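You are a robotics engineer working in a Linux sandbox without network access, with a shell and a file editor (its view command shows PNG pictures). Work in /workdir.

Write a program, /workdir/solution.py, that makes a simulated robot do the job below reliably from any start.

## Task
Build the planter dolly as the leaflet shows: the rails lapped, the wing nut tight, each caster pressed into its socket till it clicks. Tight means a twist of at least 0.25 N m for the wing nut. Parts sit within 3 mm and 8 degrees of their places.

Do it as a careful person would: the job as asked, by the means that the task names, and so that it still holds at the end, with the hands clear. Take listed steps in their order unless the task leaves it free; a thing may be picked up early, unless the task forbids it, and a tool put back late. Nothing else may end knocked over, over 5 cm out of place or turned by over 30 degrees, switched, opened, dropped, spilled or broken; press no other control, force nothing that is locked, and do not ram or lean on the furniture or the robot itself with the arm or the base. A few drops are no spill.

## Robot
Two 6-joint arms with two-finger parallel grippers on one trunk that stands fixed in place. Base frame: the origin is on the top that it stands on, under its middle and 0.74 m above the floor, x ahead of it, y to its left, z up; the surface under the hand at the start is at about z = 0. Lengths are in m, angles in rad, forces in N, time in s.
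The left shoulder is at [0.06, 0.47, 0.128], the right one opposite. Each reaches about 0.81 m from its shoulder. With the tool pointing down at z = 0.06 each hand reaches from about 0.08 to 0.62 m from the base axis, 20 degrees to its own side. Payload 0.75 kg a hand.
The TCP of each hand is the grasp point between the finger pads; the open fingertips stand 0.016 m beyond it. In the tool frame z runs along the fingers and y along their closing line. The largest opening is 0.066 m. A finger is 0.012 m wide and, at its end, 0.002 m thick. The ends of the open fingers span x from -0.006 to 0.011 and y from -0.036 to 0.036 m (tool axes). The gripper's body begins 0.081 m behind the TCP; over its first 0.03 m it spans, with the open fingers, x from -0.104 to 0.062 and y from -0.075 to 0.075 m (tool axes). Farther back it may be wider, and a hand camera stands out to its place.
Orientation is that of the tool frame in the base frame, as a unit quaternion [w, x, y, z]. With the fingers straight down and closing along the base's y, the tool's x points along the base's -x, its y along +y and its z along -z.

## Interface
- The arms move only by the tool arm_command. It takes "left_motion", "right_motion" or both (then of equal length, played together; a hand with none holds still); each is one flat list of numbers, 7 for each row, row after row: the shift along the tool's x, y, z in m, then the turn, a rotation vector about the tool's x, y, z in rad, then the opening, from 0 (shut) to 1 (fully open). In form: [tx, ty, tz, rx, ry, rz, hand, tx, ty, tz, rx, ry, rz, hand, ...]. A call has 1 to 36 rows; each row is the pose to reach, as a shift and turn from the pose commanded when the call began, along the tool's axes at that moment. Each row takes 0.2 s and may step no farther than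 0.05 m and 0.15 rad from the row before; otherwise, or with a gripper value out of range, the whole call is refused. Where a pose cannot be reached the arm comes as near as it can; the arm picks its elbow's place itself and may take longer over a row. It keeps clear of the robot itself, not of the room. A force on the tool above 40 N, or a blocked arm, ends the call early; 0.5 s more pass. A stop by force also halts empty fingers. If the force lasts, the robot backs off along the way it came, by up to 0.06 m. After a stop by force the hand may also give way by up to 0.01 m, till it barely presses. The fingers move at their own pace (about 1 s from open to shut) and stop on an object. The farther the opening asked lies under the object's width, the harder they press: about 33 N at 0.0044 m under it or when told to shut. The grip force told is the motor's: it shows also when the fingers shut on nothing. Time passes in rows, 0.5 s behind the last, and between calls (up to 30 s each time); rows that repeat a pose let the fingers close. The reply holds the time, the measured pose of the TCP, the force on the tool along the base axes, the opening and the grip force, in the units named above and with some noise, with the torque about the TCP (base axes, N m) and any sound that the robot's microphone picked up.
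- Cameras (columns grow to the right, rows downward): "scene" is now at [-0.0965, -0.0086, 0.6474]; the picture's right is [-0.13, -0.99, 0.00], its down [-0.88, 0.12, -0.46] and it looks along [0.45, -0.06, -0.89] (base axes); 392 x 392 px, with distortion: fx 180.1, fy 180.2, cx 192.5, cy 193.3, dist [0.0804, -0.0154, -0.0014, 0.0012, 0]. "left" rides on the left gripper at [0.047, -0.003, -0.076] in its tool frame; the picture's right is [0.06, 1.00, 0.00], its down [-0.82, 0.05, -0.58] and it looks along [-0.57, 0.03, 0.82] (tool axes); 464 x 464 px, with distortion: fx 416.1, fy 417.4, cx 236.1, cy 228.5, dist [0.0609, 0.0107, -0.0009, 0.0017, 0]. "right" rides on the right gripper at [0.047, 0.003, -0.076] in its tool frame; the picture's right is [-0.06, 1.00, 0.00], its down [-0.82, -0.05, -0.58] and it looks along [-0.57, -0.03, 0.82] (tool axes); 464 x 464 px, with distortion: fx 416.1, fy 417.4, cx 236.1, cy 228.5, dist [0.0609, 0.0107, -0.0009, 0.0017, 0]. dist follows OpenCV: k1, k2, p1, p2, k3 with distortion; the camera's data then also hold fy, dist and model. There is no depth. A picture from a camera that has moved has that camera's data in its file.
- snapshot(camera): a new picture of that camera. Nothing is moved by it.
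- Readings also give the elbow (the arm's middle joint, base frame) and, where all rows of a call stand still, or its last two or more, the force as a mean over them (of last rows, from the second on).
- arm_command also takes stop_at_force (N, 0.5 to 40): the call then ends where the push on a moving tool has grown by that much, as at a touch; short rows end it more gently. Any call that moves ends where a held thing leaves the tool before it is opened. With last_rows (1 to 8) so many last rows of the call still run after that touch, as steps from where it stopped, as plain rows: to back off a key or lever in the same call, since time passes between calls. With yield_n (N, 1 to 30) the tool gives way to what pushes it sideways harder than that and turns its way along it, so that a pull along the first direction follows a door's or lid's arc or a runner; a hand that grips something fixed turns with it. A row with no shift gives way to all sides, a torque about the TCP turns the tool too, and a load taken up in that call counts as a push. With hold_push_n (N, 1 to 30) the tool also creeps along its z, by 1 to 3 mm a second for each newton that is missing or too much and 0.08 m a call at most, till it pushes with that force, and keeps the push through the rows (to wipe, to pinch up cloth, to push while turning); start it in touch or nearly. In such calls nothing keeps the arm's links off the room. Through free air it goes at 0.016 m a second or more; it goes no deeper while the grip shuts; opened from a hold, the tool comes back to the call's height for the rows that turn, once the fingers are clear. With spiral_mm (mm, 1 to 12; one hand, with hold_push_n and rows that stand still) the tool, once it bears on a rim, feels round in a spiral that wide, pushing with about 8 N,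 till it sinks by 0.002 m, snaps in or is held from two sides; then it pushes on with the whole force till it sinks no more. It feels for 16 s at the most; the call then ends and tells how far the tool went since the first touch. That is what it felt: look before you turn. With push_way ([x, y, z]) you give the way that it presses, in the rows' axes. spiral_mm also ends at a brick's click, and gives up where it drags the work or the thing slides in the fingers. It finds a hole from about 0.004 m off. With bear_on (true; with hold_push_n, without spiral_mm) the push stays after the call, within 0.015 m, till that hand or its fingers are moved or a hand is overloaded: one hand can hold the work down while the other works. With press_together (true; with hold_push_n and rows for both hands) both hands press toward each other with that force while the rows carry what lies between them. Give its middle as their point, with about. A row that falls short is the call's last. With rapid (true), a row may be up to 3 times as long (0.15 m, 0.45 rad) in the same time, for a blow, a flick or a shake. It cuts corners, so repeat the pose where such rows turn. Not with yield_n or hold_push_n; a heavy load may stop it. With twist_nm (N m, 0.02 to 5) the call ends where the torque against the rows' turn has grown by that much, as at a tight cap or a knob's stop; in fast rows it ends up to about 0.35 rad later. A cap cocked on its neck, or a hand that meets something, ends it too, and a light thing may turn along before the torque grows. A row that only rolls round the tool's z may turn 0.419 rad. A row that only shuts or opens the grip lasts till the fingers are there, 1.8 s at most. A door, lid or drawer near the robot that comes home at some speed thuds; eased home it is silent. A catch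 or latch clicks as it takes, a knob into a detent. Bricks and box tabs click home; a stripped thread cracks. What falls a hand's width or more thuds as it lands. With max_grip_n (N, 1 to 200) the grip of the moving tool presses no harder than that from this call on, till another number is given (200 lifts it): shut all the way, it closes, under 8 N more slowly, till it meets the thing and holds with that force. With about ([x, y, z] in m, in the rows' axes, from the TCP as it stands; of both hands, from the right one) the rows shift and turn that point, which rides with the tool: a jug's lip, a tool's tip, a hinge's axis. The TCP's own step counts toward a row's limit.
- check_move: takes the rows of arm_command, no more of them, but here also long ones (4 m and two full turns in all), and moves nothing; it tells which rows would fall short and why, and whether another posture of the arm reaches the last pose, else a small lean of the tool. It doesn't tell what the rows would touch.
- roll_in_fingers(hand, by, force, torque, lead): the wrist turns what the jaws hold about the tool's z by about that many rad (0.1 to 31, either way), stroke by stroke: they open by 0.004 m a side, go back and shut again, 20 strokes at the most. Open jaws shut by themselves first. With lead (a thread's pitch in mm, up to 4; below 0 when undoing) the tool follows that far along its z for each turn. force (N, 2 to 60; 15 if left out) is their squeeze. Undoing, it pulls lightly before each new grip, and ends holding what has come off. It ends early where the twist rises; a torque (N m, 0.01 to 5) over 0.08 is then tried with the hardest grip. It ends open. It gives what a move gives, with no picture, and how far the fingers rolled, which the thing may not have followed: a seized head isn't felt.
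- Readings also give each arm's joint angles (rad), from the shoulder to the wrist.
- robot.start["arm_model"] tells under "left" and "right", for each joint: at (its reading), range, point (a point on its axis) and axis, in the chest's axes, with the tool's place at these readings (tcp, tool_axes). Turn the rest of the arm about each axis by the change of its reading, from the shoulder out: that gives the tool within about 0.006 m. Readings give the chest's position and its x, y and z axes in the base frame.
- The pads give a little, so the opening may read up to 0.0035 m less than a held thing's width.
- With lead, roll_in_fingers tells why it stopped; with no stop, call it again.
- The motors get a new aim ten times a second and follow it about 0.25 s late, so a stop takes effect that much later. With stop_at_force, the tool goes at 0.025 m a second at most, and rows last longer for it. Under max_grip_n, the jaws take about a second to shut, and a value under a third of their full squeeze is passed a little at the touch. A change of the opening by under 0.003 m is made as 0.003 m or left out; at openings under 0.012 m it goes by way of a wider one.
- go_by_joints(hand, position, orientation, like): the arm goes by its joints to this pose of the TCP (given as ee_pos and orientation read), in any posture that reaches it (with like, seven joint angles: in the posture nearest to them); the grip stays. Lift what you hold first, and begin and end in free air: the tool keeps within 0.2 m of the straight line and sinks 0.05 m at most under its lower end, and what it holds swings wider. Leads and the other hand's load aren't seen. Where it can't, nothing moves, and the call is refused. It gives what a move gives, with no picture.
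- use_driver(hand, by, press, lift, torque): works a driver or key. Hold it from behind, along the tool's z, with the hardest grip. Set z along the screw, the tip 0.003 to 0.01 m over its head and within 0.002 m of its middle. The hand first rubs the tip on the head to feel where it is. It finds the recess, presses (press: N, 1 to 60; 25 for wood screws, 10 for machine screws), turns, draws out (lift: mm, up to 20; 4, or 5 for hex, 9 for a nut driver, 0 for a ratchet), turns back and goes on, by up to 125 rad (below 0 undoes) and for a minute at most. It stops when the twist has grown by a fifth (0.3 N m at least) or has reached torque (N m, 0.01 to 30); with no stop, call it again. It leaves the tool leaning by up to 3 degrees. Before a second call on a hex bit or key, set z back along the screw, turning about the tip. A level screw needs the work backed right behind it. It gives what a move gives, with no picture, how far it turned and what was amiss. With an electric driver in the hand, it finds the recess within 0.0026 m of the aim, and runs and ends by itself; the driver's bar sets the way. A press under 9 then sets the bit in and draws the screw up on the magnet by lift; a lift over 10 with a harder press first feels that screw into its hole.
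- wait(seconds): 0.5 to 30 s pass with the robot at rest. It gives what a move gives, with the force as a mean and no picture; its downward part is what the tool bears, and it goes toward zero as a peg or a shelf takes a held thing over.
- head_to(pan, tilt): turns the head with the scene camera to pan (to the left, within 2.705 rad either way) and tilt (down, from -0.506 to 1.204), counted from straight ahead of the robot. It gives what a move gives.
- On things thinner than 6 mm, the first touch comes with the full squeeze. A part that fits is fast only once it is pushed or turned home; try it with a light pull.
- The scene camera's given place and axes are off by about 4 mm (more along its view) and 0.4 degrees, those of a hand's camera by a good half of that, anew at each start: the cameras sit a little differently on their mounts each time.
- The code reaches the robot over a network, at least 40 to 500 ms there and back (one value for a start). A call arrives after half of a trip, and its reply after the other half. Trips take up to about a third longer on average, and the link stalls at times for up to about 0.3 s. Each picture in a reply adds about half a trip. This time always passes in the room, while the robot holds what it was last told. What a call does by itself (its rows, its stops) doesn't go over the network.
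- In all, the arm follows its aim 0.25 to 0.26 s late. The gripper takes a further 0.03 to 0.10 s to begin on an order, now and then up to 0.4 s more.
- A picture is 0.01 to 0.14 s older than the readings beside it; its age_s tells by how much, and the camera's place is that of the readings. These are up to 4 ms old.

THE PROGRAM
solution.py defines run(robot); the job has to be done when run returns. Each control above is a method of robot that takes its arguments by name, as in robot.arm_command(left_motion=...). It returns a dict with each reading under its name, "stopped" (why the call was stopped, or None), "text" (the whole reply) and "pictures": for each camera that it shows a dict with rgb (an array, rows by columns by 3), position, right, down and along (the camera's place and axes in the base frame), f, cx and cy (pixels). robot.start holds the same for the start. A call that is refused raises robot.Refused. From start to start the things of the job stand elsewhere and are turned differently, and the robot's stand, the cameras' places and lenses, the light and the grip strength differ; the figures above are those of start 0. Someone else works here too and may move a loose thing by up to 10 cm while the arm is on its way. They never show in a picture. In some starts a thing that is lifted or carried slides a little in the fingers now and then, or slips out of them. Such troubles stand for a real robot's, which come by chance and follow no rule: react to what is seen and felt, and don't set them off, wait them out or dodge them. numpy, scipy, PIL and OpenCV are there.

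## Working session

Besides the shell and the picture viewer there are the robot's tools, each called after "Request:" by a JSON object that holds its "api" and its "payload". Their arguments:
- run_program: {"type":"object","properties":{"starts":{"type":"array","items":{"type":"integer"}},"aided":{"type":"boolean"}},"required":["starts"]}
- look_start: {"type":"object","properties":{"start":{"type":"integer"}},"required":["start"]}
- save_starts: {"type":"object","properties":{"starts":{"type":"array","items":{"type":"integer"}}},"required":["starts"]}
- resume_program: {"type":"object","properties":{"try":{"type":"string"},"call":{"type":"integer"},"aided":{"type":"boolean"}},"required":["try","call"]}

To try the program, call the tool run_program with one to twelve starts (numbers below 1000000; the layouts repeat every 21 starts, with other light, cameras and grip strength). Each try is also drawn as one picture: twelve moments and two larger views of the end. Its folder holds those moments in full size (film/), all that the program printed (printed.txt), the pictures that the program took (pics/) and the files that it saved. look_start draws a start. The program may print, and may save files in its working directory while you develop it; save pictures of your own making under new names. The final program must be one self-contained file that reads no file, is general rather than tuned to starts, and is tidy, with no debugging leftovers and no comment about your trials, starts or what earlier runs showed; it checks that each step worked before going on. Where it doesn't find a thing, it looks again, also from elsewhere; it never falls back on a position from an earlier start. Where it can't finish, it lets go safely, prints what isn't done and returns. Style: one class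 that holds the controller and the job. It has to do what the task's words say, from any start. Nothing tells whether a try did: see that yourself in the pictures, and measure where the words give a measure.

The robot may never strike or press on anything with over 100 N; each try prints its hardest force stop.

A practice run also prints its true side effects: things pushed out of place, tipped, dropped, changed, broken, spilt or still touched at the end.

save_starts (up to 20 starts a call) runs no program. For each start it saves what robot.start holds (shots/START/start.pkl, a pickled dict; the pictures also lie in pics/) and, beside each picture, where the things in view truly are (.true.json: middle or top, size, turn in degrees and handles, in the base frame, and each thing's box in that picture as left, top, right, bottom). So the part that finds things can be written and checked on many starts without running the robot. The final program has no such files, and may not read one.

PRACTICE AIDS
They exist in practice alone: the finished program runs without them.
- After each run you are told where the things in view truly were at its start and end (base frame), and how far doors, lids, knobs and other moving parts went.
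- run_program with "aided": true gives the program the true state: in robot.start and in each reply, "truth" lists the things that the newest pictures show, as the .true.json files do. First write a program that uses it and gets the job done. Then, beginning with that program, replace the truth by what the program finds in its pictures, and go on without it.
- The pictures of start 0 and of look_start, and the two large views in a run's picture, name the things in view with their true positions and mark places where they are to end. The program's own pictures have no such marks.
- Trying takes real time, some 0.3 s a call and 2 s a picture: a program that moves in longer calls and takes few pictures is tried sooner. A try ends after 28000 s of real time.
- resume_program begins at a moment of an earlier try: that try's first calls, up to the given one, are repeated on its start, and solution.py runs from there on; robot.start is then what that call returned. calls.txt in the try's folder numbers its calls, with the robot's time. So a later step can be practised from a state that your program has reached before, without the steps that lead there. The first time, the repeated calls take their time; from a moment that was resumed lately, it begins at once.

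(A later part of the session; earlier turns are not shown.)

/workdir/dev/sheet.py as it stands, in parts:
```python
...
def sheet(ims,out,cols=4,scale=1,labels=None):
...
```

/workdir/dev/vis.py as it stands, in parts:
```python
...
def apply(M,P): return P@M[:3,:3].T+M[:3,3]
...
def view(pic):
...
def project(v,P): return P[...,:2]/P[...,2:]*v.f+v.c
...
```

View /workdir/tmp/a.png

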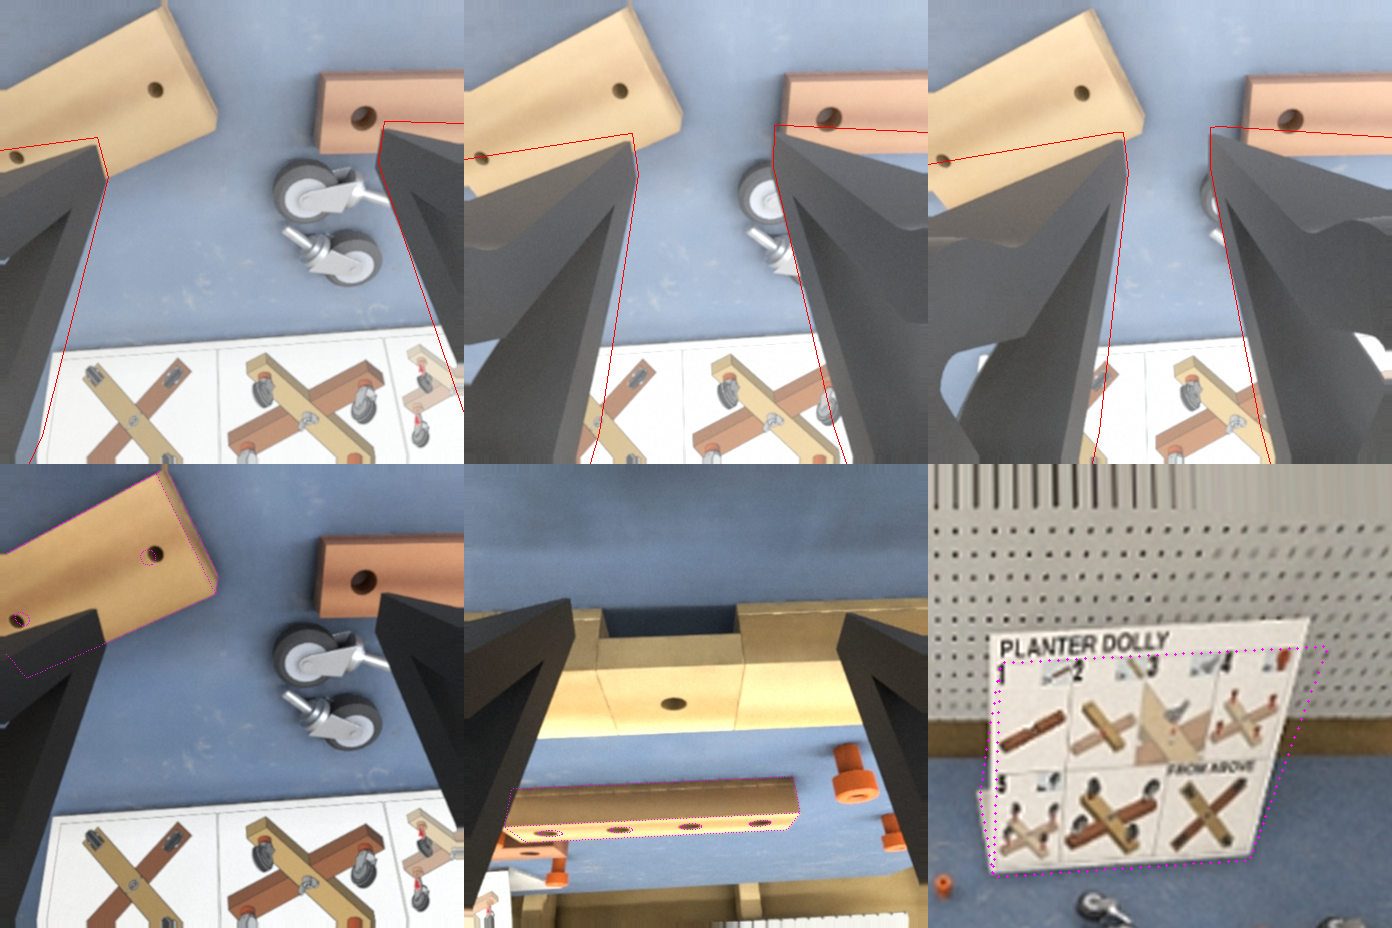

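```bash
cd /workdir; cat > dev/an10.py <<'E'
import sys,pickle,json; sys.path.insert(0,'/workdir/dev')
from cad import *; from sheet import sheet; from mot import *
np.set_printoptions(precision=2,suppress=True,linewidth=170)
ims=[]
for s in range(20):
    st=pickle.load(open(f'shots/{s}/start.pkl','rb'));tr=json.load(open(f'shots/{s}/pics/000_scene.true.json'))['things']
    v=view(st['pictures']['scene']);L=np.log(v.rgb+8.);ci=inv(v.pose)
    def col(P):
        u=np.rint(project(v,apply(ci,np.array(P)))).astype(int).clip(0,391);c=np.median(L[u[:,1],u[:,0]],0);return np.array([c[0]-c[2],c[0]-c[1],c.mean()])
    g=np.array([(x,y,0) for x in np.arange(0.05,.55,.02) for y in np.arange(-.35,.35,.02)]);t0=col(g);o=f'{s} table {t0}'
    for n in ('bolt rail','cross rail','caster block'):
        t=[t for t in tr if t['name']==n][0];d=rz(np.radians(t['yaw']))[:,0]
        c=col([np.array([*t['centre'][:2],.026])+d*a for a in np.linspace(-.4,.4,9)*t['size'][0]]);o+=f' {n[:5]} {c-t0}'
    if s%2==0: print(o)
    if s in (2,3,8,10,11,14):
      for h in ('right',):
        v=view(st['pictures'][h]);L=np.log(cv2.GaussianBlur(v.rgb.astype(np.float32),(0,0),1)+8.);u=L[...,0]-L[...,2]
        u0=np.percentile(u[:300,120:360],30);print('   hand',s,u0)
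        ims+=[v.rgb[:320],cv2.applyColorMap(np.clip((u/-u0+1.5)*70,0,255).astype(np.uint8),cv2.COLORMAP_TURBO)[:320,:,::-1]]
sheet(ims,'tmp/a.png',4,0.8)
E
python3 dev/an10.py
```

```text
0 table [-0.22 -0.09  4.82] bolt  [ 0.97  0.49 -0.15] cross [0.79 0.3  0.36] caste [ 1.02  0.41 -0.07]
2 table [-0.27 -0.12  4.84] bolt  [ 0.99  0.53 -0.15] cross [0.83 0.3  0.3 ] caste [0.95 0.39 0.06]
   hand 2 -0.3293825
   hand 3 -0.32248202
4 table [-0.22 -0.11  4.82] bolt  [ 0.94  0.48 -0.05] cross [0.75 0.28 0.37] caste [0.83 0.32 0.09]
6 table [-0.2  -0.08  4.85] bolt  [ 0.91  0.46 -0.02] cross [0.72 0.25 0.36] caste [0.95 0.36 0.02]
8 table [-0.18 -0.09  4.58] bolt  [ 1.01  0.57 -0.18] cross [0.82 0.31 0.32] caste [1.01 0.42 0.05]
   hand 8 -0.29282966
10 table [-0.29 -0.14  4.42] bolt  [ 0.98  0.52 -0.13] cross [0.82 0.3  0.3 ] caste [ 0.97  0.41 -0.05]
   hand 10 -0.2867829
   hand 11 -0.23720197
12 table [-0.15 -0.06  4.66] bolt  [ 0.95  0.5  -0.05] cross [0.77 0.29 0.34] caste [1.   0.41 0.03]
14 table [-0.13 -0.04  4.7 ] bolt  [ 1.09  0.58 -0.26] cross [0.78 0.28 0.37] caste [0.89 0.34 0.18]
   hand 14 -0.28040677
16 table [-0.15 -0.08  4.8 ] bolt  [ 0.85  0.48 -0.13] cross [0.72 0.29 0.39] caste [ 0.98  0.41 -0.08]
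18 table [-0.33 -0.16  4.7 ] bolt  [ 0.98  0.51 -0.13] cross [0.78 0.29 0.38] caste [0.91 0.35 0.13]
```

View /workdir/tmp/a.png

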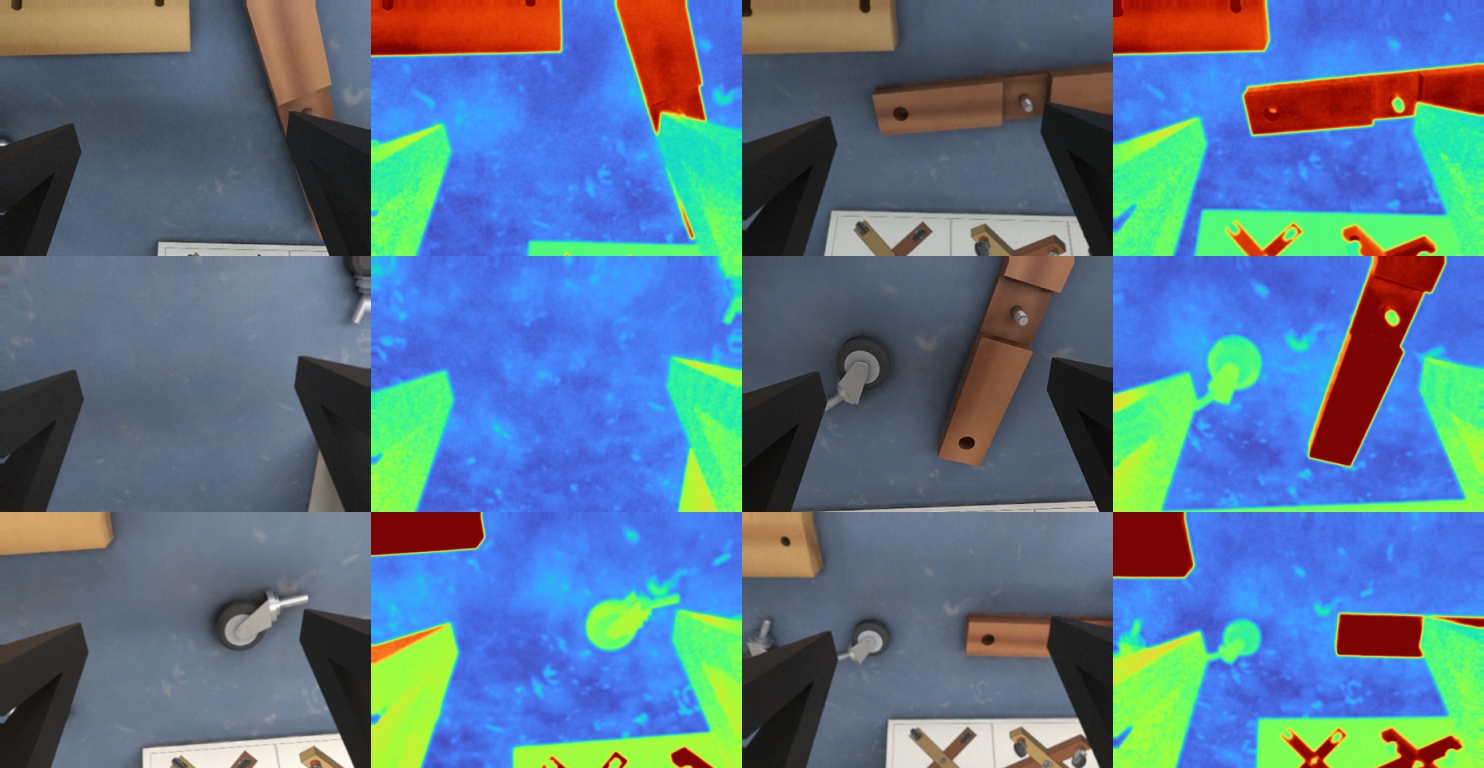

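```bash
cd /workdir; ls; ls dev runs tmp | head -120; cat dev/kin.py dev/mot.py
```

```text
dev
mont.py
pics
runs
shots
solution.py
start0
tmp
dev:
__pycache__
an1.py
an10.py
an2.py
an3.py
an4.py
an5.py
an6.py
an7.py
an8.py
an9.py
cad.py
kin.py
mot.py
sheet.py
vis.py

runs:
002_start1
003_start0
004_start0
005_start0
005_start1
005_start2
005_start3
006_start1
007_start0
008_start0
008_start13
008_start7

tmp:
CAL0.pkl
a.png
b.png
bolt.png
c.png
cal0.pkl
cal13.pkl
cal7.pkl
caster.png
cross.png
nut.png
socket.png
import numpy as np
from scipy.spatial.transform import Rotation as Rot
DOWN=np.array([[-1,0,0],[0,1,0],[0,0,-1.]])
J6=[0,1,3,4,5,6]
def quat(R):
    q=Rot.from_matrix(R).as_quat(); return [float(q[3]),float(q[0]),float(q[1]),float(q[2])]
def mat(q): return Rot.from_quat([q[1],q[2],q[3],q[0]]).as_matrix()
def skew(v): return np.array([[0,-v[2],v[1]],[v[2],0,-v[0]],[-v[1],v[0],0]])
def rot(v):
    v=np.asarray(v,float);a=np.linalg.norm(v)
    if a<1e-12: return np.eye(3)
    K=skew(v/a); return np.eye(3)+np.sin(a)*K+(1-np.cos(a))*K@K
def rvec(R): return Rot.from_matrix(R).as_rotvec()
def T(R,p):
    M=np.eye(4);M[:3,:3]=R;M[:3,3]=p;return M
def inv(M): return T(M[:3,:3].T,-M[:3,:3].T@M[:3,3])
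def ori(yaw=0,pitch=0,roll=0):
    return rot([0,0,np.radians(yaw)])@rot([0,-np.radians(pitch),0])@DOWN@rot([0,0,np.radians(roll)])
class Kin:
    def __init__(s,start,h):
        m=start['arm_model'][h]; c=np.array(start['chest position'])
        s.at=np.array(m['at'])[J6]; s.pt=np.array(m['point'])[J6]+c; s.ax=np.array(m['axis'])[J6]; s.ax/=np.linalg.norm(s.ax,axis=1)[:,None]
        s.rng=np.array(m['range'])[J6]
        s.M=T(Rot.from_matrix(np.array(m['tool_axes']).T).as_matrix(),np.array(m['tcp'])+c)
    def fk(s,q,full=False):
        A=np.eye(4);P=[];X=[]
        for i in range(6):
            P.append(A[:3,:3]@s.pt[i]+A[:3,3]);X.append(A[:3,:3]@s.ax[i])
            R=rot(s.ax[i]*(q[i]-s.at[i])); A=A@T(R,s.pt[i]-R@s.pt[i])
        M=A@s.M
        if not full: return M
        P=np.array(P);X=np.array(X)
        return M,np.vstack([np.cross(X,M[:3,3]-P).T,X.T]),P,X
    def ik(s,M,q):
        q=np.array(q,float)
        for i in range(30):
            N,J,_,_=s.fk(q,True)
            e=np.r_[M[:3,3]-N[:3,3],rvec(M[:3,:3]@N[:3,:3].T)]
            if np.abs(e).max()<1e-7:break
            d=np.linalg.solve(J.T@J+1e-7*np.eye(6),J.T@e); q+=d*min(1,0.3/np.abs(d).max())
        return q
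def meas(r,h): return T(mat(r[h+'_orientation']),r[h+'_ee_pos'])
import math, pickle
import numpy as np, cv2
from scipy.spatial.transform import Rotation
from kin import rot, rvec, T, inv, quat, mat, ori, J6
def rx(a): c,s=math.cos(a),math.sin(a); return np.array([[1,0,0],[0,c,-s],[0,s,c]])
def ry(a): c,s=math.cos(a),math.sin(a); return np.array([[c,0,s],[0,1,0],[-s,0,c]])
def rz(a): c,s=math.cos(a),math.sin(a); return np.array([[c,-s,0],[s,c,0],[0,0,1]])
SH={'left':np.array([0.06,0.47,0.128]),'right':np.array([0.06,-0.47,0.128])}
SG={'left':np.array([-1,1,1,-1,1,-1]),'right':np.ones(6)}
UP=np.array([0.05955,0,0.3]);L2=0.3;L3=0.1997
LO=np.array([-3.05,-1.81,0.035,-3.05,-1.83,-3.05]);HI=np.array([3.05,1.22,3.1,3.05,2.19,3.05])
def fk(h,q,full=False):
    R0=rz(q[0]);R1=R0@ry(q[1]);R2=R1@ry(q[2]);R3=R2@rz(q[3]);R4=R3@ry(q[4]);R=R4@rz(q[5])
    e=SH[h]+R1@UP;w=e+R2[:,2]*L2;M=T(R,w+R[:,2]*L3)
    if not full: return M
    return M,np.array([SH[h],SH[h],e,w,w,w]),np.array([R0[:,2],R0[:,1],R0[:,1],R2[:,2],R3[:,1],R[:,2]])
def ik(h,M,near=None):
    w=M[:3,3]-M[:3,2]*L3-SH[h];r=math.hypot(w[0],w[1]);d=math.hypot(r,w[2]);L1=np.linalg.norm(UP);b=math.atan2(UP[0],UP[2])
    c=(d*d-L1*L1-L2*L2)/(2*L1*L2)
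    if abs(c)>=1: return None
    el=math.acos(c);q0=math.atan2(w[1],w[0]);q1=math.atan2(r,w[2])-math.atan2(L2*math.sin(el),L1+L2*c)-b;q2=el+b
    W=(rz(q0)@ry(q1+q2)).T@M[:3,:3]
    q=np.array([q0,q1,q2,math.atan2(W[1,2],W[0,2]),math.acos(min(1,W[2,2])),math.atan2(W[2,1],-W[2,0])])
    if near is not None:
        alt=q+[0,0,0,math.pi,-2*q[4],math.pi]
        cands=[near+(x-near+math.pi)%(2*math.pi)-math.pi for x in (q,alt)]
        q=min(cands,key=lambda x:np.abs(x-near).sum())
    return q
FR=np.array([3.3,17,7.5,3.2,4.5,3.2])/1000
def sag(h,q):
    M,P,X=fk(h,q,True);lev=np.cross(X,M[:3,3]-P)[:,2];lw=np.cross(X,P[4]-P)[:,2]
    return lev*np.array([0,.02,.012,.037,.015,0])+lw*np.array([0,.018,.008,0,0,0])
class Mot:
    def __init__(s,robot):
        s.robot=robot;s.q={};s.fr={h:np.zeros(6) for h in SH};s.op={h:1.0 for h in SH};s.log=[];s.take(robot.start)
    def take(s,r):
        s.r=r
        for h in SH:
            s.q[h]=ik(h,s.pose(h),np.array(r[h+'_joint angles'])[J6]*SG[h])
        return r
    def pose(s,h): return T(mat(s.r[h+'_orientation']),s.r[h+'_ee_pos'])
    def cmdq(s,h): return s.q[h]+sag(h,s.q[h])+s.fr[h]
    def play(s,h,qs,op=None,**kw):
        q0=s.q[h];c0=s.cmdq(h);C=inv(fk(h,c0));rows=[]
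        if op is not None: s.op[h]=op
        for q in qs:
            D=C@fk(h,q);rows+=[*D[:3,3],*rvec(D[:3,:3]),s.op[h]]
        r=s.take(s.robot.arm_command(**{h+'_motion':[float(x) for x in rows]},**kw))
        s.fr[h]=np.clip(qs[-1]-s.q[h]-sag(h,s.q[h]),-FR,FR)
        if r['stopped']: print('stopped',r['stopped']); s.fr[h]*=0
        return r
    def goq(s,h,q,step=0.03,op=None,**kw):
        d=q-s.q[h];c0=s.cmdq(h);c1=q+sag(h,q)+np.where(np.abs(d)>0.0015,FR*np.sign(d),0)
        n=1
        while True:
            Ms=[fk(h,c0+(c1-c0)*i/n) for i in range(n+1)]
            if all(np.linalg.norm(a[:3,3]-b[:3,3])<step and np.linalg.norm(rvec(a[:3,:3].T@b[:3,:3]))<0.14 for a,b in zip(Ms,Ms[1:])):break
            n+=1
        qs=[c0+(c1-c0)*(i+1)/n for i in range(n)]
        for i in range(0,n,36): r=s.play(h,qs[i:i+36],op,**kw)
        return r
    def go(s,h,M,tol=None,**kw):
        q=ik(h,M,s.q[h]);r=s.goq(h,q,**kw)
        if tol:
            for i in range(6):
                e=np.linalg.norm(s.pose(h)[:3,3]-M[:3,3])
                if e<tol:break
                r=s.goq(h,q)
        return r
    def jump(s,h,M):
        q=ik(h,M)
        if q is None or (q<LO).any() or (q>HI).any() or q[4]<0.15: return None
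        like=np.insert(q*SG[h],2,0);q0=s.q[h]
        try: r=s.take(s.robot.go_by_joints(hand=h,position=M[:3,3].tolist(),orientation=quat(M[:3,:3]),like=like.tolist()))
        except s.robot.Refused as e: print(e);return None
        s.fr[h]=np.clip(q-s.q[h]-sag(h,s.q[h]),-FR,FR)
        return r
    def snap(s,c,tag=''):
        r=s.robot.snapshot(camera=c);p=r['pictures'][c]
        s.log.append(dict(cam=c,tag=tag,pic=p,q={h:s.q[h].copy() for h in SH},fr={h:s.fr[h].copy() for h in SH},r={k:v for k,v in s.r.items() if k not in('pictures','text')}))
        return p
    def save(s):
        pickle.dump((s.robot.start,s.log),open('log.pkl','wb'))
```

```bash
cd /workdir; cat dev/vis.py dev/cad.py; cat dev/an6.py; cat solution.py
```

```text
import math
import numpy as np, cv2
from types import SimpleNamespace as Rec
from scipy.spatial import ConvexHull
from kin import rot, rvec, T, inv
MM=0.001
def apply(M,P): return P@M[:3,:3].T+M[:3,3]
def hull(points):
    P=np.asarray(points,float)
    planes=np.unique(np.round(ConvexHull(P).equations,6),axis=0)
    mid=(P.max(0)+P.min(0))/2
    return Rec(points=P,planes=planes,mid=mid,radius=np.linalg.norm(P-mid,axis=1).max())
def unit(v): return v/np.maximum(np.linalg.norm(v,axis=-1,keepdims=True),1e-12)
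def piece(edges,solids):
    return Rec(a=np.array([e[0] for e in edges])*MM,b=np.array([e[1] for e in edges])*MM,n1=unit(np.array([e[2] for e in edges],float)),n2=unit(np.array([e[3] for e in edges],float)),
               crease=np.array([e[4] for e in edges],float),solids=[hull(np.array(s)*MM) for s in solids])
def lathe(profile,at=(0,0,0),axis='z',sides=32,crease=1.0,split=()):
    """profile: (radius, height) going up the outside."""
    ang=np.arange(sides+1)*2*math.pi/sides; order={'z':[0,1,2],'y':[1,2,0]}[axis]
    pt=lambda r,z,a:np.array([r*math.cos(a),r*math.sin(a),z])[order]
    prof=np.array(profile,float); d=np.diff(prof,axis=0); nr=unit(np.c_[d[:,1],-d[:,0]]); edges=[]
    for a0,a1 in zip(ang,ang[1:]):
        h=(a1-a0)/2
        for k,(r,z) in enumerate(prof):
            if 0<k<len(prof)-1 and r>0:
                edges.append((pt(r,z,a0)+at,pt(r,z,a1)+at,pt(*nr[k-1],a0+h),pt(*nr[k],a0+h),crease*(nr[k-1]@nr[k]<0.9)))
            if k<len(prof)-1 and nr[k][0]>0.1:
                edges.append((pt(r,z,a0)+at,pt(*prof[k+1],a0)+at,pt(*nr[k],a0-h),pt(*nr[k],a0+h),0))
    cuts=[0,*split,len(prof)]
    return piece(edges,[[pt(r,z,a)+at for r,z in prof[i:j] for a in ang[:-1]] for i,j in zip(cuts,cuts[1:])])
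def prism(outline,y0,y1,convex=None,crease=1.0):
    """outline: (x, z) corners, anticlockwise; pulled from y0 to y1."""
    O=np.array(outline,float); d=np.roll(O,-1,0)-O; nr=unit(np.c_[d[:,1],0*d[:,0],-d[:,0]]); edges=[]
    pt=lambda k,y:np.array([O[k%len(O),0],y,O[k%len(O),1]])
    for k in range(len(O)):
        edges+=[(pt(k,y0),pt(k+1,y0),nr[k],(0,-1,0),crease),(pt(k,y1),pt(k+1,y1),nr[k],(0,1,0),crease),(pt(k,y0),pt(k,y1),nr[k-1],nr[k],crease*(nr[k-1]@nr[k]<0.5))]
    return piece(edges,[[(x,y,z) for x,z in c for y in (y0,y1)] for c in convex or [outline]])
def ring(x,z,r,up=1,weight=1.0):
    ang=np.arange(25)*2*math.pi/24; P=np.c_[x+r*np.cos(ang),r*np.sin(ang),z+0*ang]
    return piece([(a,b,(0,0,up),(0,0,up),weight) for a,b in zip(P,P[1:])],[])
def join(*parts):
    cat=lambda k:np.concatenate([getattr(p,k) for p in parts])
    return Rec(a=cat('a'),b=cat('b'),n1=cat('n1'),n2=cat('n2'),crease=cat('crease'),solids=[s for p in parts for s in p.solids])
def hidden(solids,eye,P,grow=-0.00012):
    out=np.zeros(len(P),bool); D=P-eye; L=np.einsum('ij,ij->i',D,D)
    for s in solids:
        t=np.clip(D@(s.mid-eye)/L,0,1)
        near=np.flatnonzero(~out&(np.linalg.norm(eye+D*t[:,None]-s.mid,axis=1)<s.radius+max(grow,0)*2))
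        if len(near):
            room=grow-(s.planes[:,:3]@eye+s.planes[:,3]); rate=D[near]@s.planes[:,:3].T
            rate[np.abs(rate)<1e-12]=1e-12; t=room/rate
            out[near]=np.where(rate<0,t,0).max(1).clip(0)<np.where(rate>0,t,1).min(1).clip(None,1)
    return out
def view(pic):
    K=np.array([[pic['f'],0,pic['cx']],[0,pic.get('fy',pic['f']),pic['cy']],[0,0,1]]); h,w=pic['rgb'].shape[:2]
    N=K.copy();N[1,1]=K[0,0]
    mx,my=cv2.initUndistortRectifyMap(K,np.array(pic['dist'],float),None,N,(w,h),cv2.CV_32FC1)
    rgb=cv2.remap(pic['rgb'],mx,my,cv2.INTER_CUBIC,borderMode=cv2.BORDER_REPLICATE)
    valid=(mx>1)&(my>1)&(mx<w-2)&(my<h-2)
    U,_,V=np.linalg.svd(np.array([pic['right'],pic['down'],pic['along']]).T)
    c=cv2.GaussianBlur(np.sqrt(rgb.astype(np.float32)+8)*16,(0,0),0.7)
    feat=np.dstack([c.mean(2)*0.7,(c[...,0]-c[...,2])*1.3,(c[...,1]-(c[...,0]+c[...,2])/2)*1.3])
    gx=cv2.Sobel(feat,cv2.CV_32F,1,0,scale=1/8);gy=cv2.Sobel(feat,cv2.CV_32F,0,1,scale=1/8)
    return Rec(rgb=rgb,f=K[0,0],c=K[:2,2],pose=T(U@V,pic['position']),free=valid,gx=gx,gy=gy)
def project(v,P): return P[...,:2]/P[...,2:]*v.f+v.c
def samples(model,X,v,others=(),gap=5.0,full=False):
    """visible edge points (model frame), their directions and weights; X: model in the camera frame"""
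    eye=inv(X)[:3,3]; to=eye-model.a
    f1=np.einsum('ij,ij->i',model.n1,to)>0; f2=np.einsum('ij,ij->i',model.n2,to)>0
    w=np.where(f1!=f2,1.0,np.where(f1&f2,model.crease,0)); k=np.flatnonzero(w>0)
    a,b=model.a[k],model.b[k]; A,B=apply(X,a),apply(X,b)
    A[:,2]=A[:,2].clip(0.05);B[:,2]=B[:,2].clip(0.05)
    px=np.linalg.norm(project(v,A)-project(v,B),axis=1); n=np.ceil(px/gap).clip(1,150).astype(int)
    i=np.repeat(np.arange(len(k)),n); t=(np.arange(len(i))-np.repeat(np.cumsum(n)-n,n)+0.5)/n[i]
    P=a[i]+(b-a)[i]*t[:,None]; D=unit(b-a)[i]; W=(w[k]*np.minimum(px/n/gap,1))[i]
    C=apply(X,P); uv=np.rint(project(v,np.c_[C[:,:2],C[:,2].clip(0.02)])).astype(int); h,wd=v.free.shape
    ok=(C[:,2]>0.02)&(uv[:,0]>=0)&(uv[:,1]>=0)&(uv[:,0]<wd)&(uv[:,1]<h)
    ok[ok]=v.free[uv[ok,1],uv[ok,0]]
    ok[ok]=~hidden(model.solids,eye,P[ok])
    for m,Y in others:
        Yi=inv(Y); ok[ok]=~hidden(m.solids,Yi[:3,3],apply(Yi,C[ok]))
    if full: return P[ok],D[ok],W[ok],k[i][ok],t[ok]
    return P[ok],D[ok],W[ok]
def normals(v,C,D):
    t=unit(D[:,:2]*C[:,2:]-C[:,:2]*D[:,2:]); return np.c_[-t[:,1],t[:,0]]
def strength(v,uv,n,reach):
    s=np.arange(-reach,reach+1,dtype=np.float32); G=(uv[:,None,:]+n[:,None,:]*s[None,:,None]).astype(np.float32)
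    gx=cv2.remap(v.gx,G,None,cv2.INTER_LINEAR);gy=cv2.remap(v.gy,G,None,cv2.INTER_LINEAR)
    nx,ny=n[:,0,None,None].astype(np.float32),n[:,1,None,None].astype(np.float32)
    across=((gx*nx+gy*ny)**2).sum(2); whole=(gx*gx+gy*gy).sum(2)+1e-3
    return s,np.sqrt(across)*(across/whole)**2
def match(v,uv,n,reach):
    s,E=strength(v,uv,n,reach+1)
    mid=E[:,1:-1]; peak=(mid>=E[:,:-2])&(mid>E[:,2:])&(mid>1.2)
    good=peak*mid/(mid+5)*np.exp(-0.5*(s[1:-1]/(0.7*reach))**2)
    j=good.argmax(1); i=np.arange(len(j)); e0,e1,e2=E[i,j],E[i,j+1],E[i,j+2]
    off=s[j+1]+np.clip(0.5*(e0-e2)/np.minimum(e0-2*e1+e2,-1e-6),-0.5,0.5)
    return off,np.where(good[i,j]>0,e1/(e1+5),0)
def draw(v,items,scale=2,crop=None):
    im=cv2.resize(v.rgb,None,fx=scale,fy=scale,interpolation=cv2.INTER_CUBIC)
    for k,(m,X) in enumerate(items):
        P,D,W=samples(m,X,v,[o for j,o in enumerate(items) if j!=k],3)
        for u in (project(v,apply(X,P))+0.5)*scale-0.5: cv2.circle(im,(int(round(u[0])),int(round(u[1]))),0 if scale<2 else 1,(255,0,255) if k%2==0 else (0,255,0),-1)
    return im
def twist(x): return T(rot(x[3:]),x[:3])
def fit(model,X,v,sigma=(.01,.01,.01,.1,.1,.1),reaches=(14,10,7,5,4,3,2,2),others=()):
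    X0=X; prior=np.diag(1/np.array(sigma)**2)
    for reach in reaches:
        P,D,W=samples(model,X,v,others)
        if len(P)<8: return X,0
        C=apply(X,P); n=normals(v,C,D@X[:3,:3].T); uv=project(v,C)
        off,q=match(v,uv,n,reach)
        g=np.c_[n*v.f,-(n*(uv-v.c)).sum(1)]/C[:,2:]; g=g@X[:3,:3]; J=np.c_[g,np.cross(P,g)]
        E=inv(X0)@X; e=np.r_[E[:3,3],rvec(E[:3,:3])]; x=np.zeros(6)
        for it in range(4):
            w=W*q/(1+((off-J@x)/(0.25*reach))**2)**2/(0.4*reach)**2
            x=np.linalg.solve(J.T@(J*w[:,None])+prior,J.T@(w*off)-prior@e)
        X=X@twist(x)
    w=W*q*np.exp(-0.5*(off-J@x)**2); fit.info=J.T@(J*w[:,None]); fit.n=W.sum()
    return X,float(w.sum()/W.sum())

def channels(v):
    if not hasattr(v,'chan'):
        whole=(v.gx**2+v.gy**2).sum(2)+1e-3; xx=(v.gx**2).sum(2);yy=(v.gy**2).sum(2);xy=(v.gx*v.gy).sum(2); out=[]
        for a in np.arange(12)*math.pi/12:
            c,s=math.cos(a),math.sin(a); across=np.maximum(c*c*xx+2*c*s*xy+s*s*yy,0); e=np.sqrt(across)*(across/whole)**4
            e=(e/(e+6)).astype(np.float32)*v.free
            e=cv2.GaussianBlur(cv2.dilate(e,np.ones((3,3),np.uint8)),(0,0),1.5)
            out.append(e)
        v.chan=np.array(out)
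    return v.chan
def slide(model,X,v,span,others=(),keep=3):
    P,D,W=samples(model,X,v,others,7.0)
    if len(P)<8: return []
    C=apply(X,P); n=normals(v,C,D@X[:3,:3].T); uv=np.rint(project(v,C)).astype(int); depth=np.median(C[:,2])
    b=np.rint(np.arctan2(n[:,1],n[:,0])/math.pi*12).astype(int)%12; r=int(min(span*v.f/depth,120)/2)*2+2
    ch=np.pad(channels(v),((0,0),(r,r),(r,r))); S=np.zeros((r+1,r+1),np.float32)
    for (x,y),k,w in zip(uv,b,W): S+=w*ch[k,y:y+2*r+1:2,x:x+2*r+1:2]
    S/=W.sum(); ys,xs=np.nonzero(S>=cv2.dilate(S,np.ones((5,5),np.uint8))); out=[]
    for j in np.argsort(-S[ys,xs])[:keep]:
        d=np.array([2*xs[j]-r,2*ys[j]-r,0])*depth/v.f; out.append((float(S[ys[j],xs[j]]),T(np.eye(3),d)@X))
    return out
def find(model,X,v,span=0.02,turns=(-.1,0,.1),sigma=(.01,.01,.01,.06,.06,.06),others=()):
    c=[]
    for a in turns:
        for z in (0.95,1,1.05):
            Y=X.copy();Y[:3,:3]=rot(np.array([0,0,a]))@X[:3,:3];Y[:3,3]*=z
            c+=slide(model,Y,v,span,others)
    c.sort(key=lambda t:-t[0])
    return max((fit(model,Y,v,sigma,(7,5,4,3,3,2,2),others) for s,Y in c[:4]),key=lambda t:t[1])
from vis import *
def box(x0,x1,z0,z1): return [(x0,z0),(x1,z0),(x1,z1),(x0,z1)]
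DEF=dict(L=150,w=22.5,H=26,nw=23.1,nt=23.1,nd=13,hx=125,hr=7.75,br=4,cr=4.35,
  sr=7.4,sh=19,sR=12,sH=31,sm=5.7,sb=3.4,
  nr=8.7,nh=12.6,wt=1.75,
  st=3.3,sl=25.4,c1=8.55,h1=4.05,c2=13,h2=5.4,wx=12.5,wz=35.5,wr=23,ww=9.6,hub=15.35,fy=12.3,f0=11.8,f1=13.9,fr=6.5)
def rails(p):
    p=Rec(**p)
    top=lambda:[ring(-p.hx,p.H,p.hr),ring(p.hx,p.H,p.hr)]
    b=join(prism([(-p.L,0),(p.L,0),(p.L,p.H),(p.nt,p.H),(p.nw,p.nd),(-p.nw,p.nd),(-p.nt,p.H),(-p.L,p.H)],-p.w,p.w,[box(-p.L,-p.nt,0,p.H),box(p.nt,p.L,0,p.H),box(-p.L,p.L,0,p.nd)]),*top(),
        lathe([(p.br,26),(p.br,38.8),(p.br-1.2,40),(0,40)],sides=20,crease=0))
    c=join(prism([(-p.L,0),(-p.nt,0),(-p.nw,p.nd),(p.nw,p.nd),(p.nt,0),(p.L,0),(p.L,p.H),(-p.L,p.H)],-p.w,p.w,[box(-p.L,-p.nt,0,p.H),box(p.nt,p.L,0,p.H),box(-p.L,p.L,p.nd,p.H)]),*top(),ring(0,p.H,p.cr))
    return b,c
def socket(p):
    p=Rec(**p)
    return join(lathe([(0,0),(p.sr-1,0),(p.sr,1),(p.sr,p.sh),(p.sR,p.sh),(p.sR,p.sH),(0,p.sH)],split=(4,)),ring(0,p.sH,p.sm))
WING=[(7,3.1),(14.1,5.9),(20.2,14.7),(20.5,17),(18.7,21.5),(16.2,22.9),(11.2,21.7),(7,13.7)]
def nut(p,wing=WING):
    p=Rec(**p)
    return join(lathe([(0,0),(p.nr,0),(p.nr,p.nh),(0,p.nh)]),prism(wing,-p.wt,p.wt),prism([(-x,z) for x,z in wing[::-1]],-p.wt,p.wt),ring(0,p.nh,4),ring(0,0,4.8,-1))
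def caster(p):
    p=Rec(**p); z1=p.h1;z2=p.h1+p.h2
    arc=[(p.wx+p.fr*math.cos(a),p.wz+p.fr*math.sin(a)) for a in np.radians([-10,25,60,95,130,155])]
    fork=[(-p.f0,z2),(p.f1,z2),*arc]
    return join(lathe([(0,-p.sl),(p.st,-p.sl),(p.st,0),(p.c1,0),(p.c1,z1),(p.c2,z1),(p.c2,z2),(0,z2)],split=(3,5),sides=24),
        prism(fork,p.fy-1.5,p.fy),prism(fork,-p.fy,1.5-p.fy),
        lathe([(0,-p.ww),(p.hub,-p.ww),(p.wr-3,-p.ww),(p.wr,-p.ww+3),(p.wr,p.ww-3),(p.wr-3,p.ww),(p.hub,p.ww),(0,p.ww)],(p.wx,0,p.wz),'y',crease=0),
        *[lathe([(p.hub+.01,s*p.ww),(p.hub,s*p.ww+s*.01),(p.hub-.01,s*p.ww)][::s],(p.wx,0,p.wz),'y') for s in (1,-1)])
def block(l,w,h,holes,r,top=None):
    top=top or w
    return join(prism(box(-l,l,0,h),-w,w),*[ring(x,h,r) for x in holes])
import sys,pickle; sys.path.insert(0,'/workdir/dev')
from cad import *; from sheet import sheet; from mot import *
from scipy.optimize import least_squares
np.set_printoptions(precision=1,suppress=True,linewidth=170)
B,C=rails(DEF);MOD={'bolt rail':B,'cross rail':C}
def mask(v):
    m=np.ones(v.free.shape,np.uint8)
    cv2.fillPoly(m,[np.array([[0,140],[110,120],[120,180],[14,464],[0,464]]),np.array([[464,135],[375,115],[364,175],[464,420]])],0)
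    v.free&=m>0
def lever(h,q):
    M,P,X=fk(h,q,True); com=M[:3,3]-M[:3,2]*0.125-M[:3,0]*0.025
    return np.cross(X,com-P)[:,2]
def truecam(l,x,feats):
    h=l['cam'];q=l['qs'];lv=l['lev']
    F={'off':np.ones(6),'flex':lv/np.array([1,.4,.3,.07,.07,.025]),'lash':np.tanh(lv/0.004),'dir':l['dir'],'gain':q-np.array([0,0,1.5,0,1.5,0]),'sin':np.sin(q),'cos':np.cos(q)}
    dq=sum(x[6+6*i:12+6*i]*F[f] for i,f in enumerate(feats))
    return fk(h,q+dq)@l['mount']@twist(x[:6])
def bundle(ls,obs,W0,feats,x0=None):
    n=6+6*len(feats)
    def res(x,raw=False):
        out=[];cams={i:truecam(l,x[n*(l['cam']=='left'):][:n],feats) for i,l in enumerate(ls)}
        Wp={k:W0[k]@T(rz(x[2*n+3*j+2]),[*x[2*n+3*j:2*n+3*j+2],0]) for j,k in enumerate(MOD)}
        es=[]
        for i,k,X,L in obs:
            E=inv(X)@inv(cams[i])@Wp[k];e=np.r_[E[:3,3],rvec(E[:3,:3])];out.append(L@e);es.append(e)
        if raw: return np.array(es),np.array(out),Wp
        pr=np.r_[np.tile(np.r_[[.002]*3,[.005]*3,[.05]*(n-6)],2),[.0004,.0004,.006]*2]
        return np.r_[np.concatenate(out),x/pr]
    r=least_squares(res,np.zeros(2*n+6) if x0 is None else x0,loss='soft_l1',x_scale=0.01,max_nfev=12)
    return r.x,res(r.x,True),n
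def collect(s):
    st,log=pickle.load(open(f'runs/008_start{s}/log.pkl','rb'));ls=[l for l in log if l['cam']!='scene']
    W0={t['name']:T(rz(np.radians(t['yaw'])),[*t['centre'][:2],0]) for t in st['truth'] if t['name'] in MOD}
    for l in ls:
        h=l['cam'];l['v']=view(l['pic']);mask(l['v']);p=st['pictures'][h];l['mount']=inv(meas(st,h))@view(p).pose
        l['qs']=ik(h,l['v'].pose@inv(l['mount']),l['q'][h]);l['lev']=lever(h,l['qs'])
    feats=['off','flex'];x=None
    for it in range(2):
        obs=[]
        for i,l in enumerate(ls):
            cam=l['v'].pose if x is None else truecam(l,x[n*(l['cam']=='left'):][:n],feats)
            for k in MOD:
                X=inv(cam)@(W0[k] if x is None else Wp[k])
                if samples(MOD[k],X,l['v'])[2].sum()<60: continue
                X,sc=find(MOD[k],X,l['v'],0.04 if x is None else 0.012,(-.08,-.04,0,.04,.08) if x is None else (-.02,0,.02))
                if sc>0.55:
                    cov=np.linalg.inv(fit.info/0.7**2+np.eye(6))+np.diag([.0005**2]*3+[.003**2]*3)
                    obs.append((i,k,X,np.linalg.cholesky(np.linalg.inv(cov)).T))
        x,(es,out,Wp),n=bundle(ls,obs,W0,feats,x)
    for l in ls: l['v']=None;l['pic']=None
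    pickle.dump((ls,obs,W0),open(f'tmp/cal{s}.pkl','wb'))
from kin import meas
if __name__=='__main__':
  for s in (0,7,13):
    if len(sys.argv)<2: collect(s)
    ls,obs,W0=pickle.load(open(f'tmp/cal{s}.pkl','rb'))
    for feats in ([],['off'],['off','flex'],['off','flex','lash'],['off','flex','lash','dir','gain']):
        x,(es,out,Wp),n=bundle(ls,obs,W0,feats)
        print(s,len(obs),feats,'med|e|',np.median(np.abs(es),0)*1000,'chi',np.round(np.sqrt(np.mean(out**2)),2))
        if len(feats) in (2,5):
            for a in range(2): print('   ',['right','left'][a],*[x[a*n+6*i:a*n+6*i+6]*1000 for i in range(len(feats)+1)])
import sys; sys.path.insert(0,'/workdir/dev')
from mot import *
def run(robot):
    m=Mot(robot);rng=np.random.default_rng(3)
    tr={t['name']:t for t in robot.start['truth']}
    park={'left':T(ori(),[0.3,0.55,0.25]),'right':T(ori(),[0.3,-0.55,0.25])}
    for h in SH: m.jump(h,park[h])
    for h in SH:
        n=0
        while n<26:
            name=rng.choice(['bolt rail','cross rail'] if h=='left' else ['bolt rail']*3+['cross rail']);t=tr[name]
            p=np.array(t['centre'])+rz(np.radians(t['yaw']))@[rng.choice([-.1,0,0,.1]),0,0]
            R=ori(rng.uniform(-180,180),rng.uniform(-40,35),rng.uniform(-30,30));along=R@np.array([-.57,0,.82]);cam=p-along*rng.uniform(.2,.38)
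            M=T(R,cam-R@np.array([0.047,0,-0.076]))
            if M[2,3]<0.1 or M[0,3]>0.42 or M[0,3]<0.12: continue
            if m.jump(h,M) is None: continue
            d=rng.choice([-1,1],6)*0.02
            m.goq(h,m.q[h]+d); m.log_dir=d
            m.take(robot.wait(seconds=0.5)); m.snap(h,name); m.log[-1]['dir']=np.sign(d); n+=1
        m.jump(h,park[h])
    for pan in (-0.4,0,0.4):
        m.take(robot.head_to(pan=pan,tilt=1.1)); m.snap('scene')
    m.save()
```

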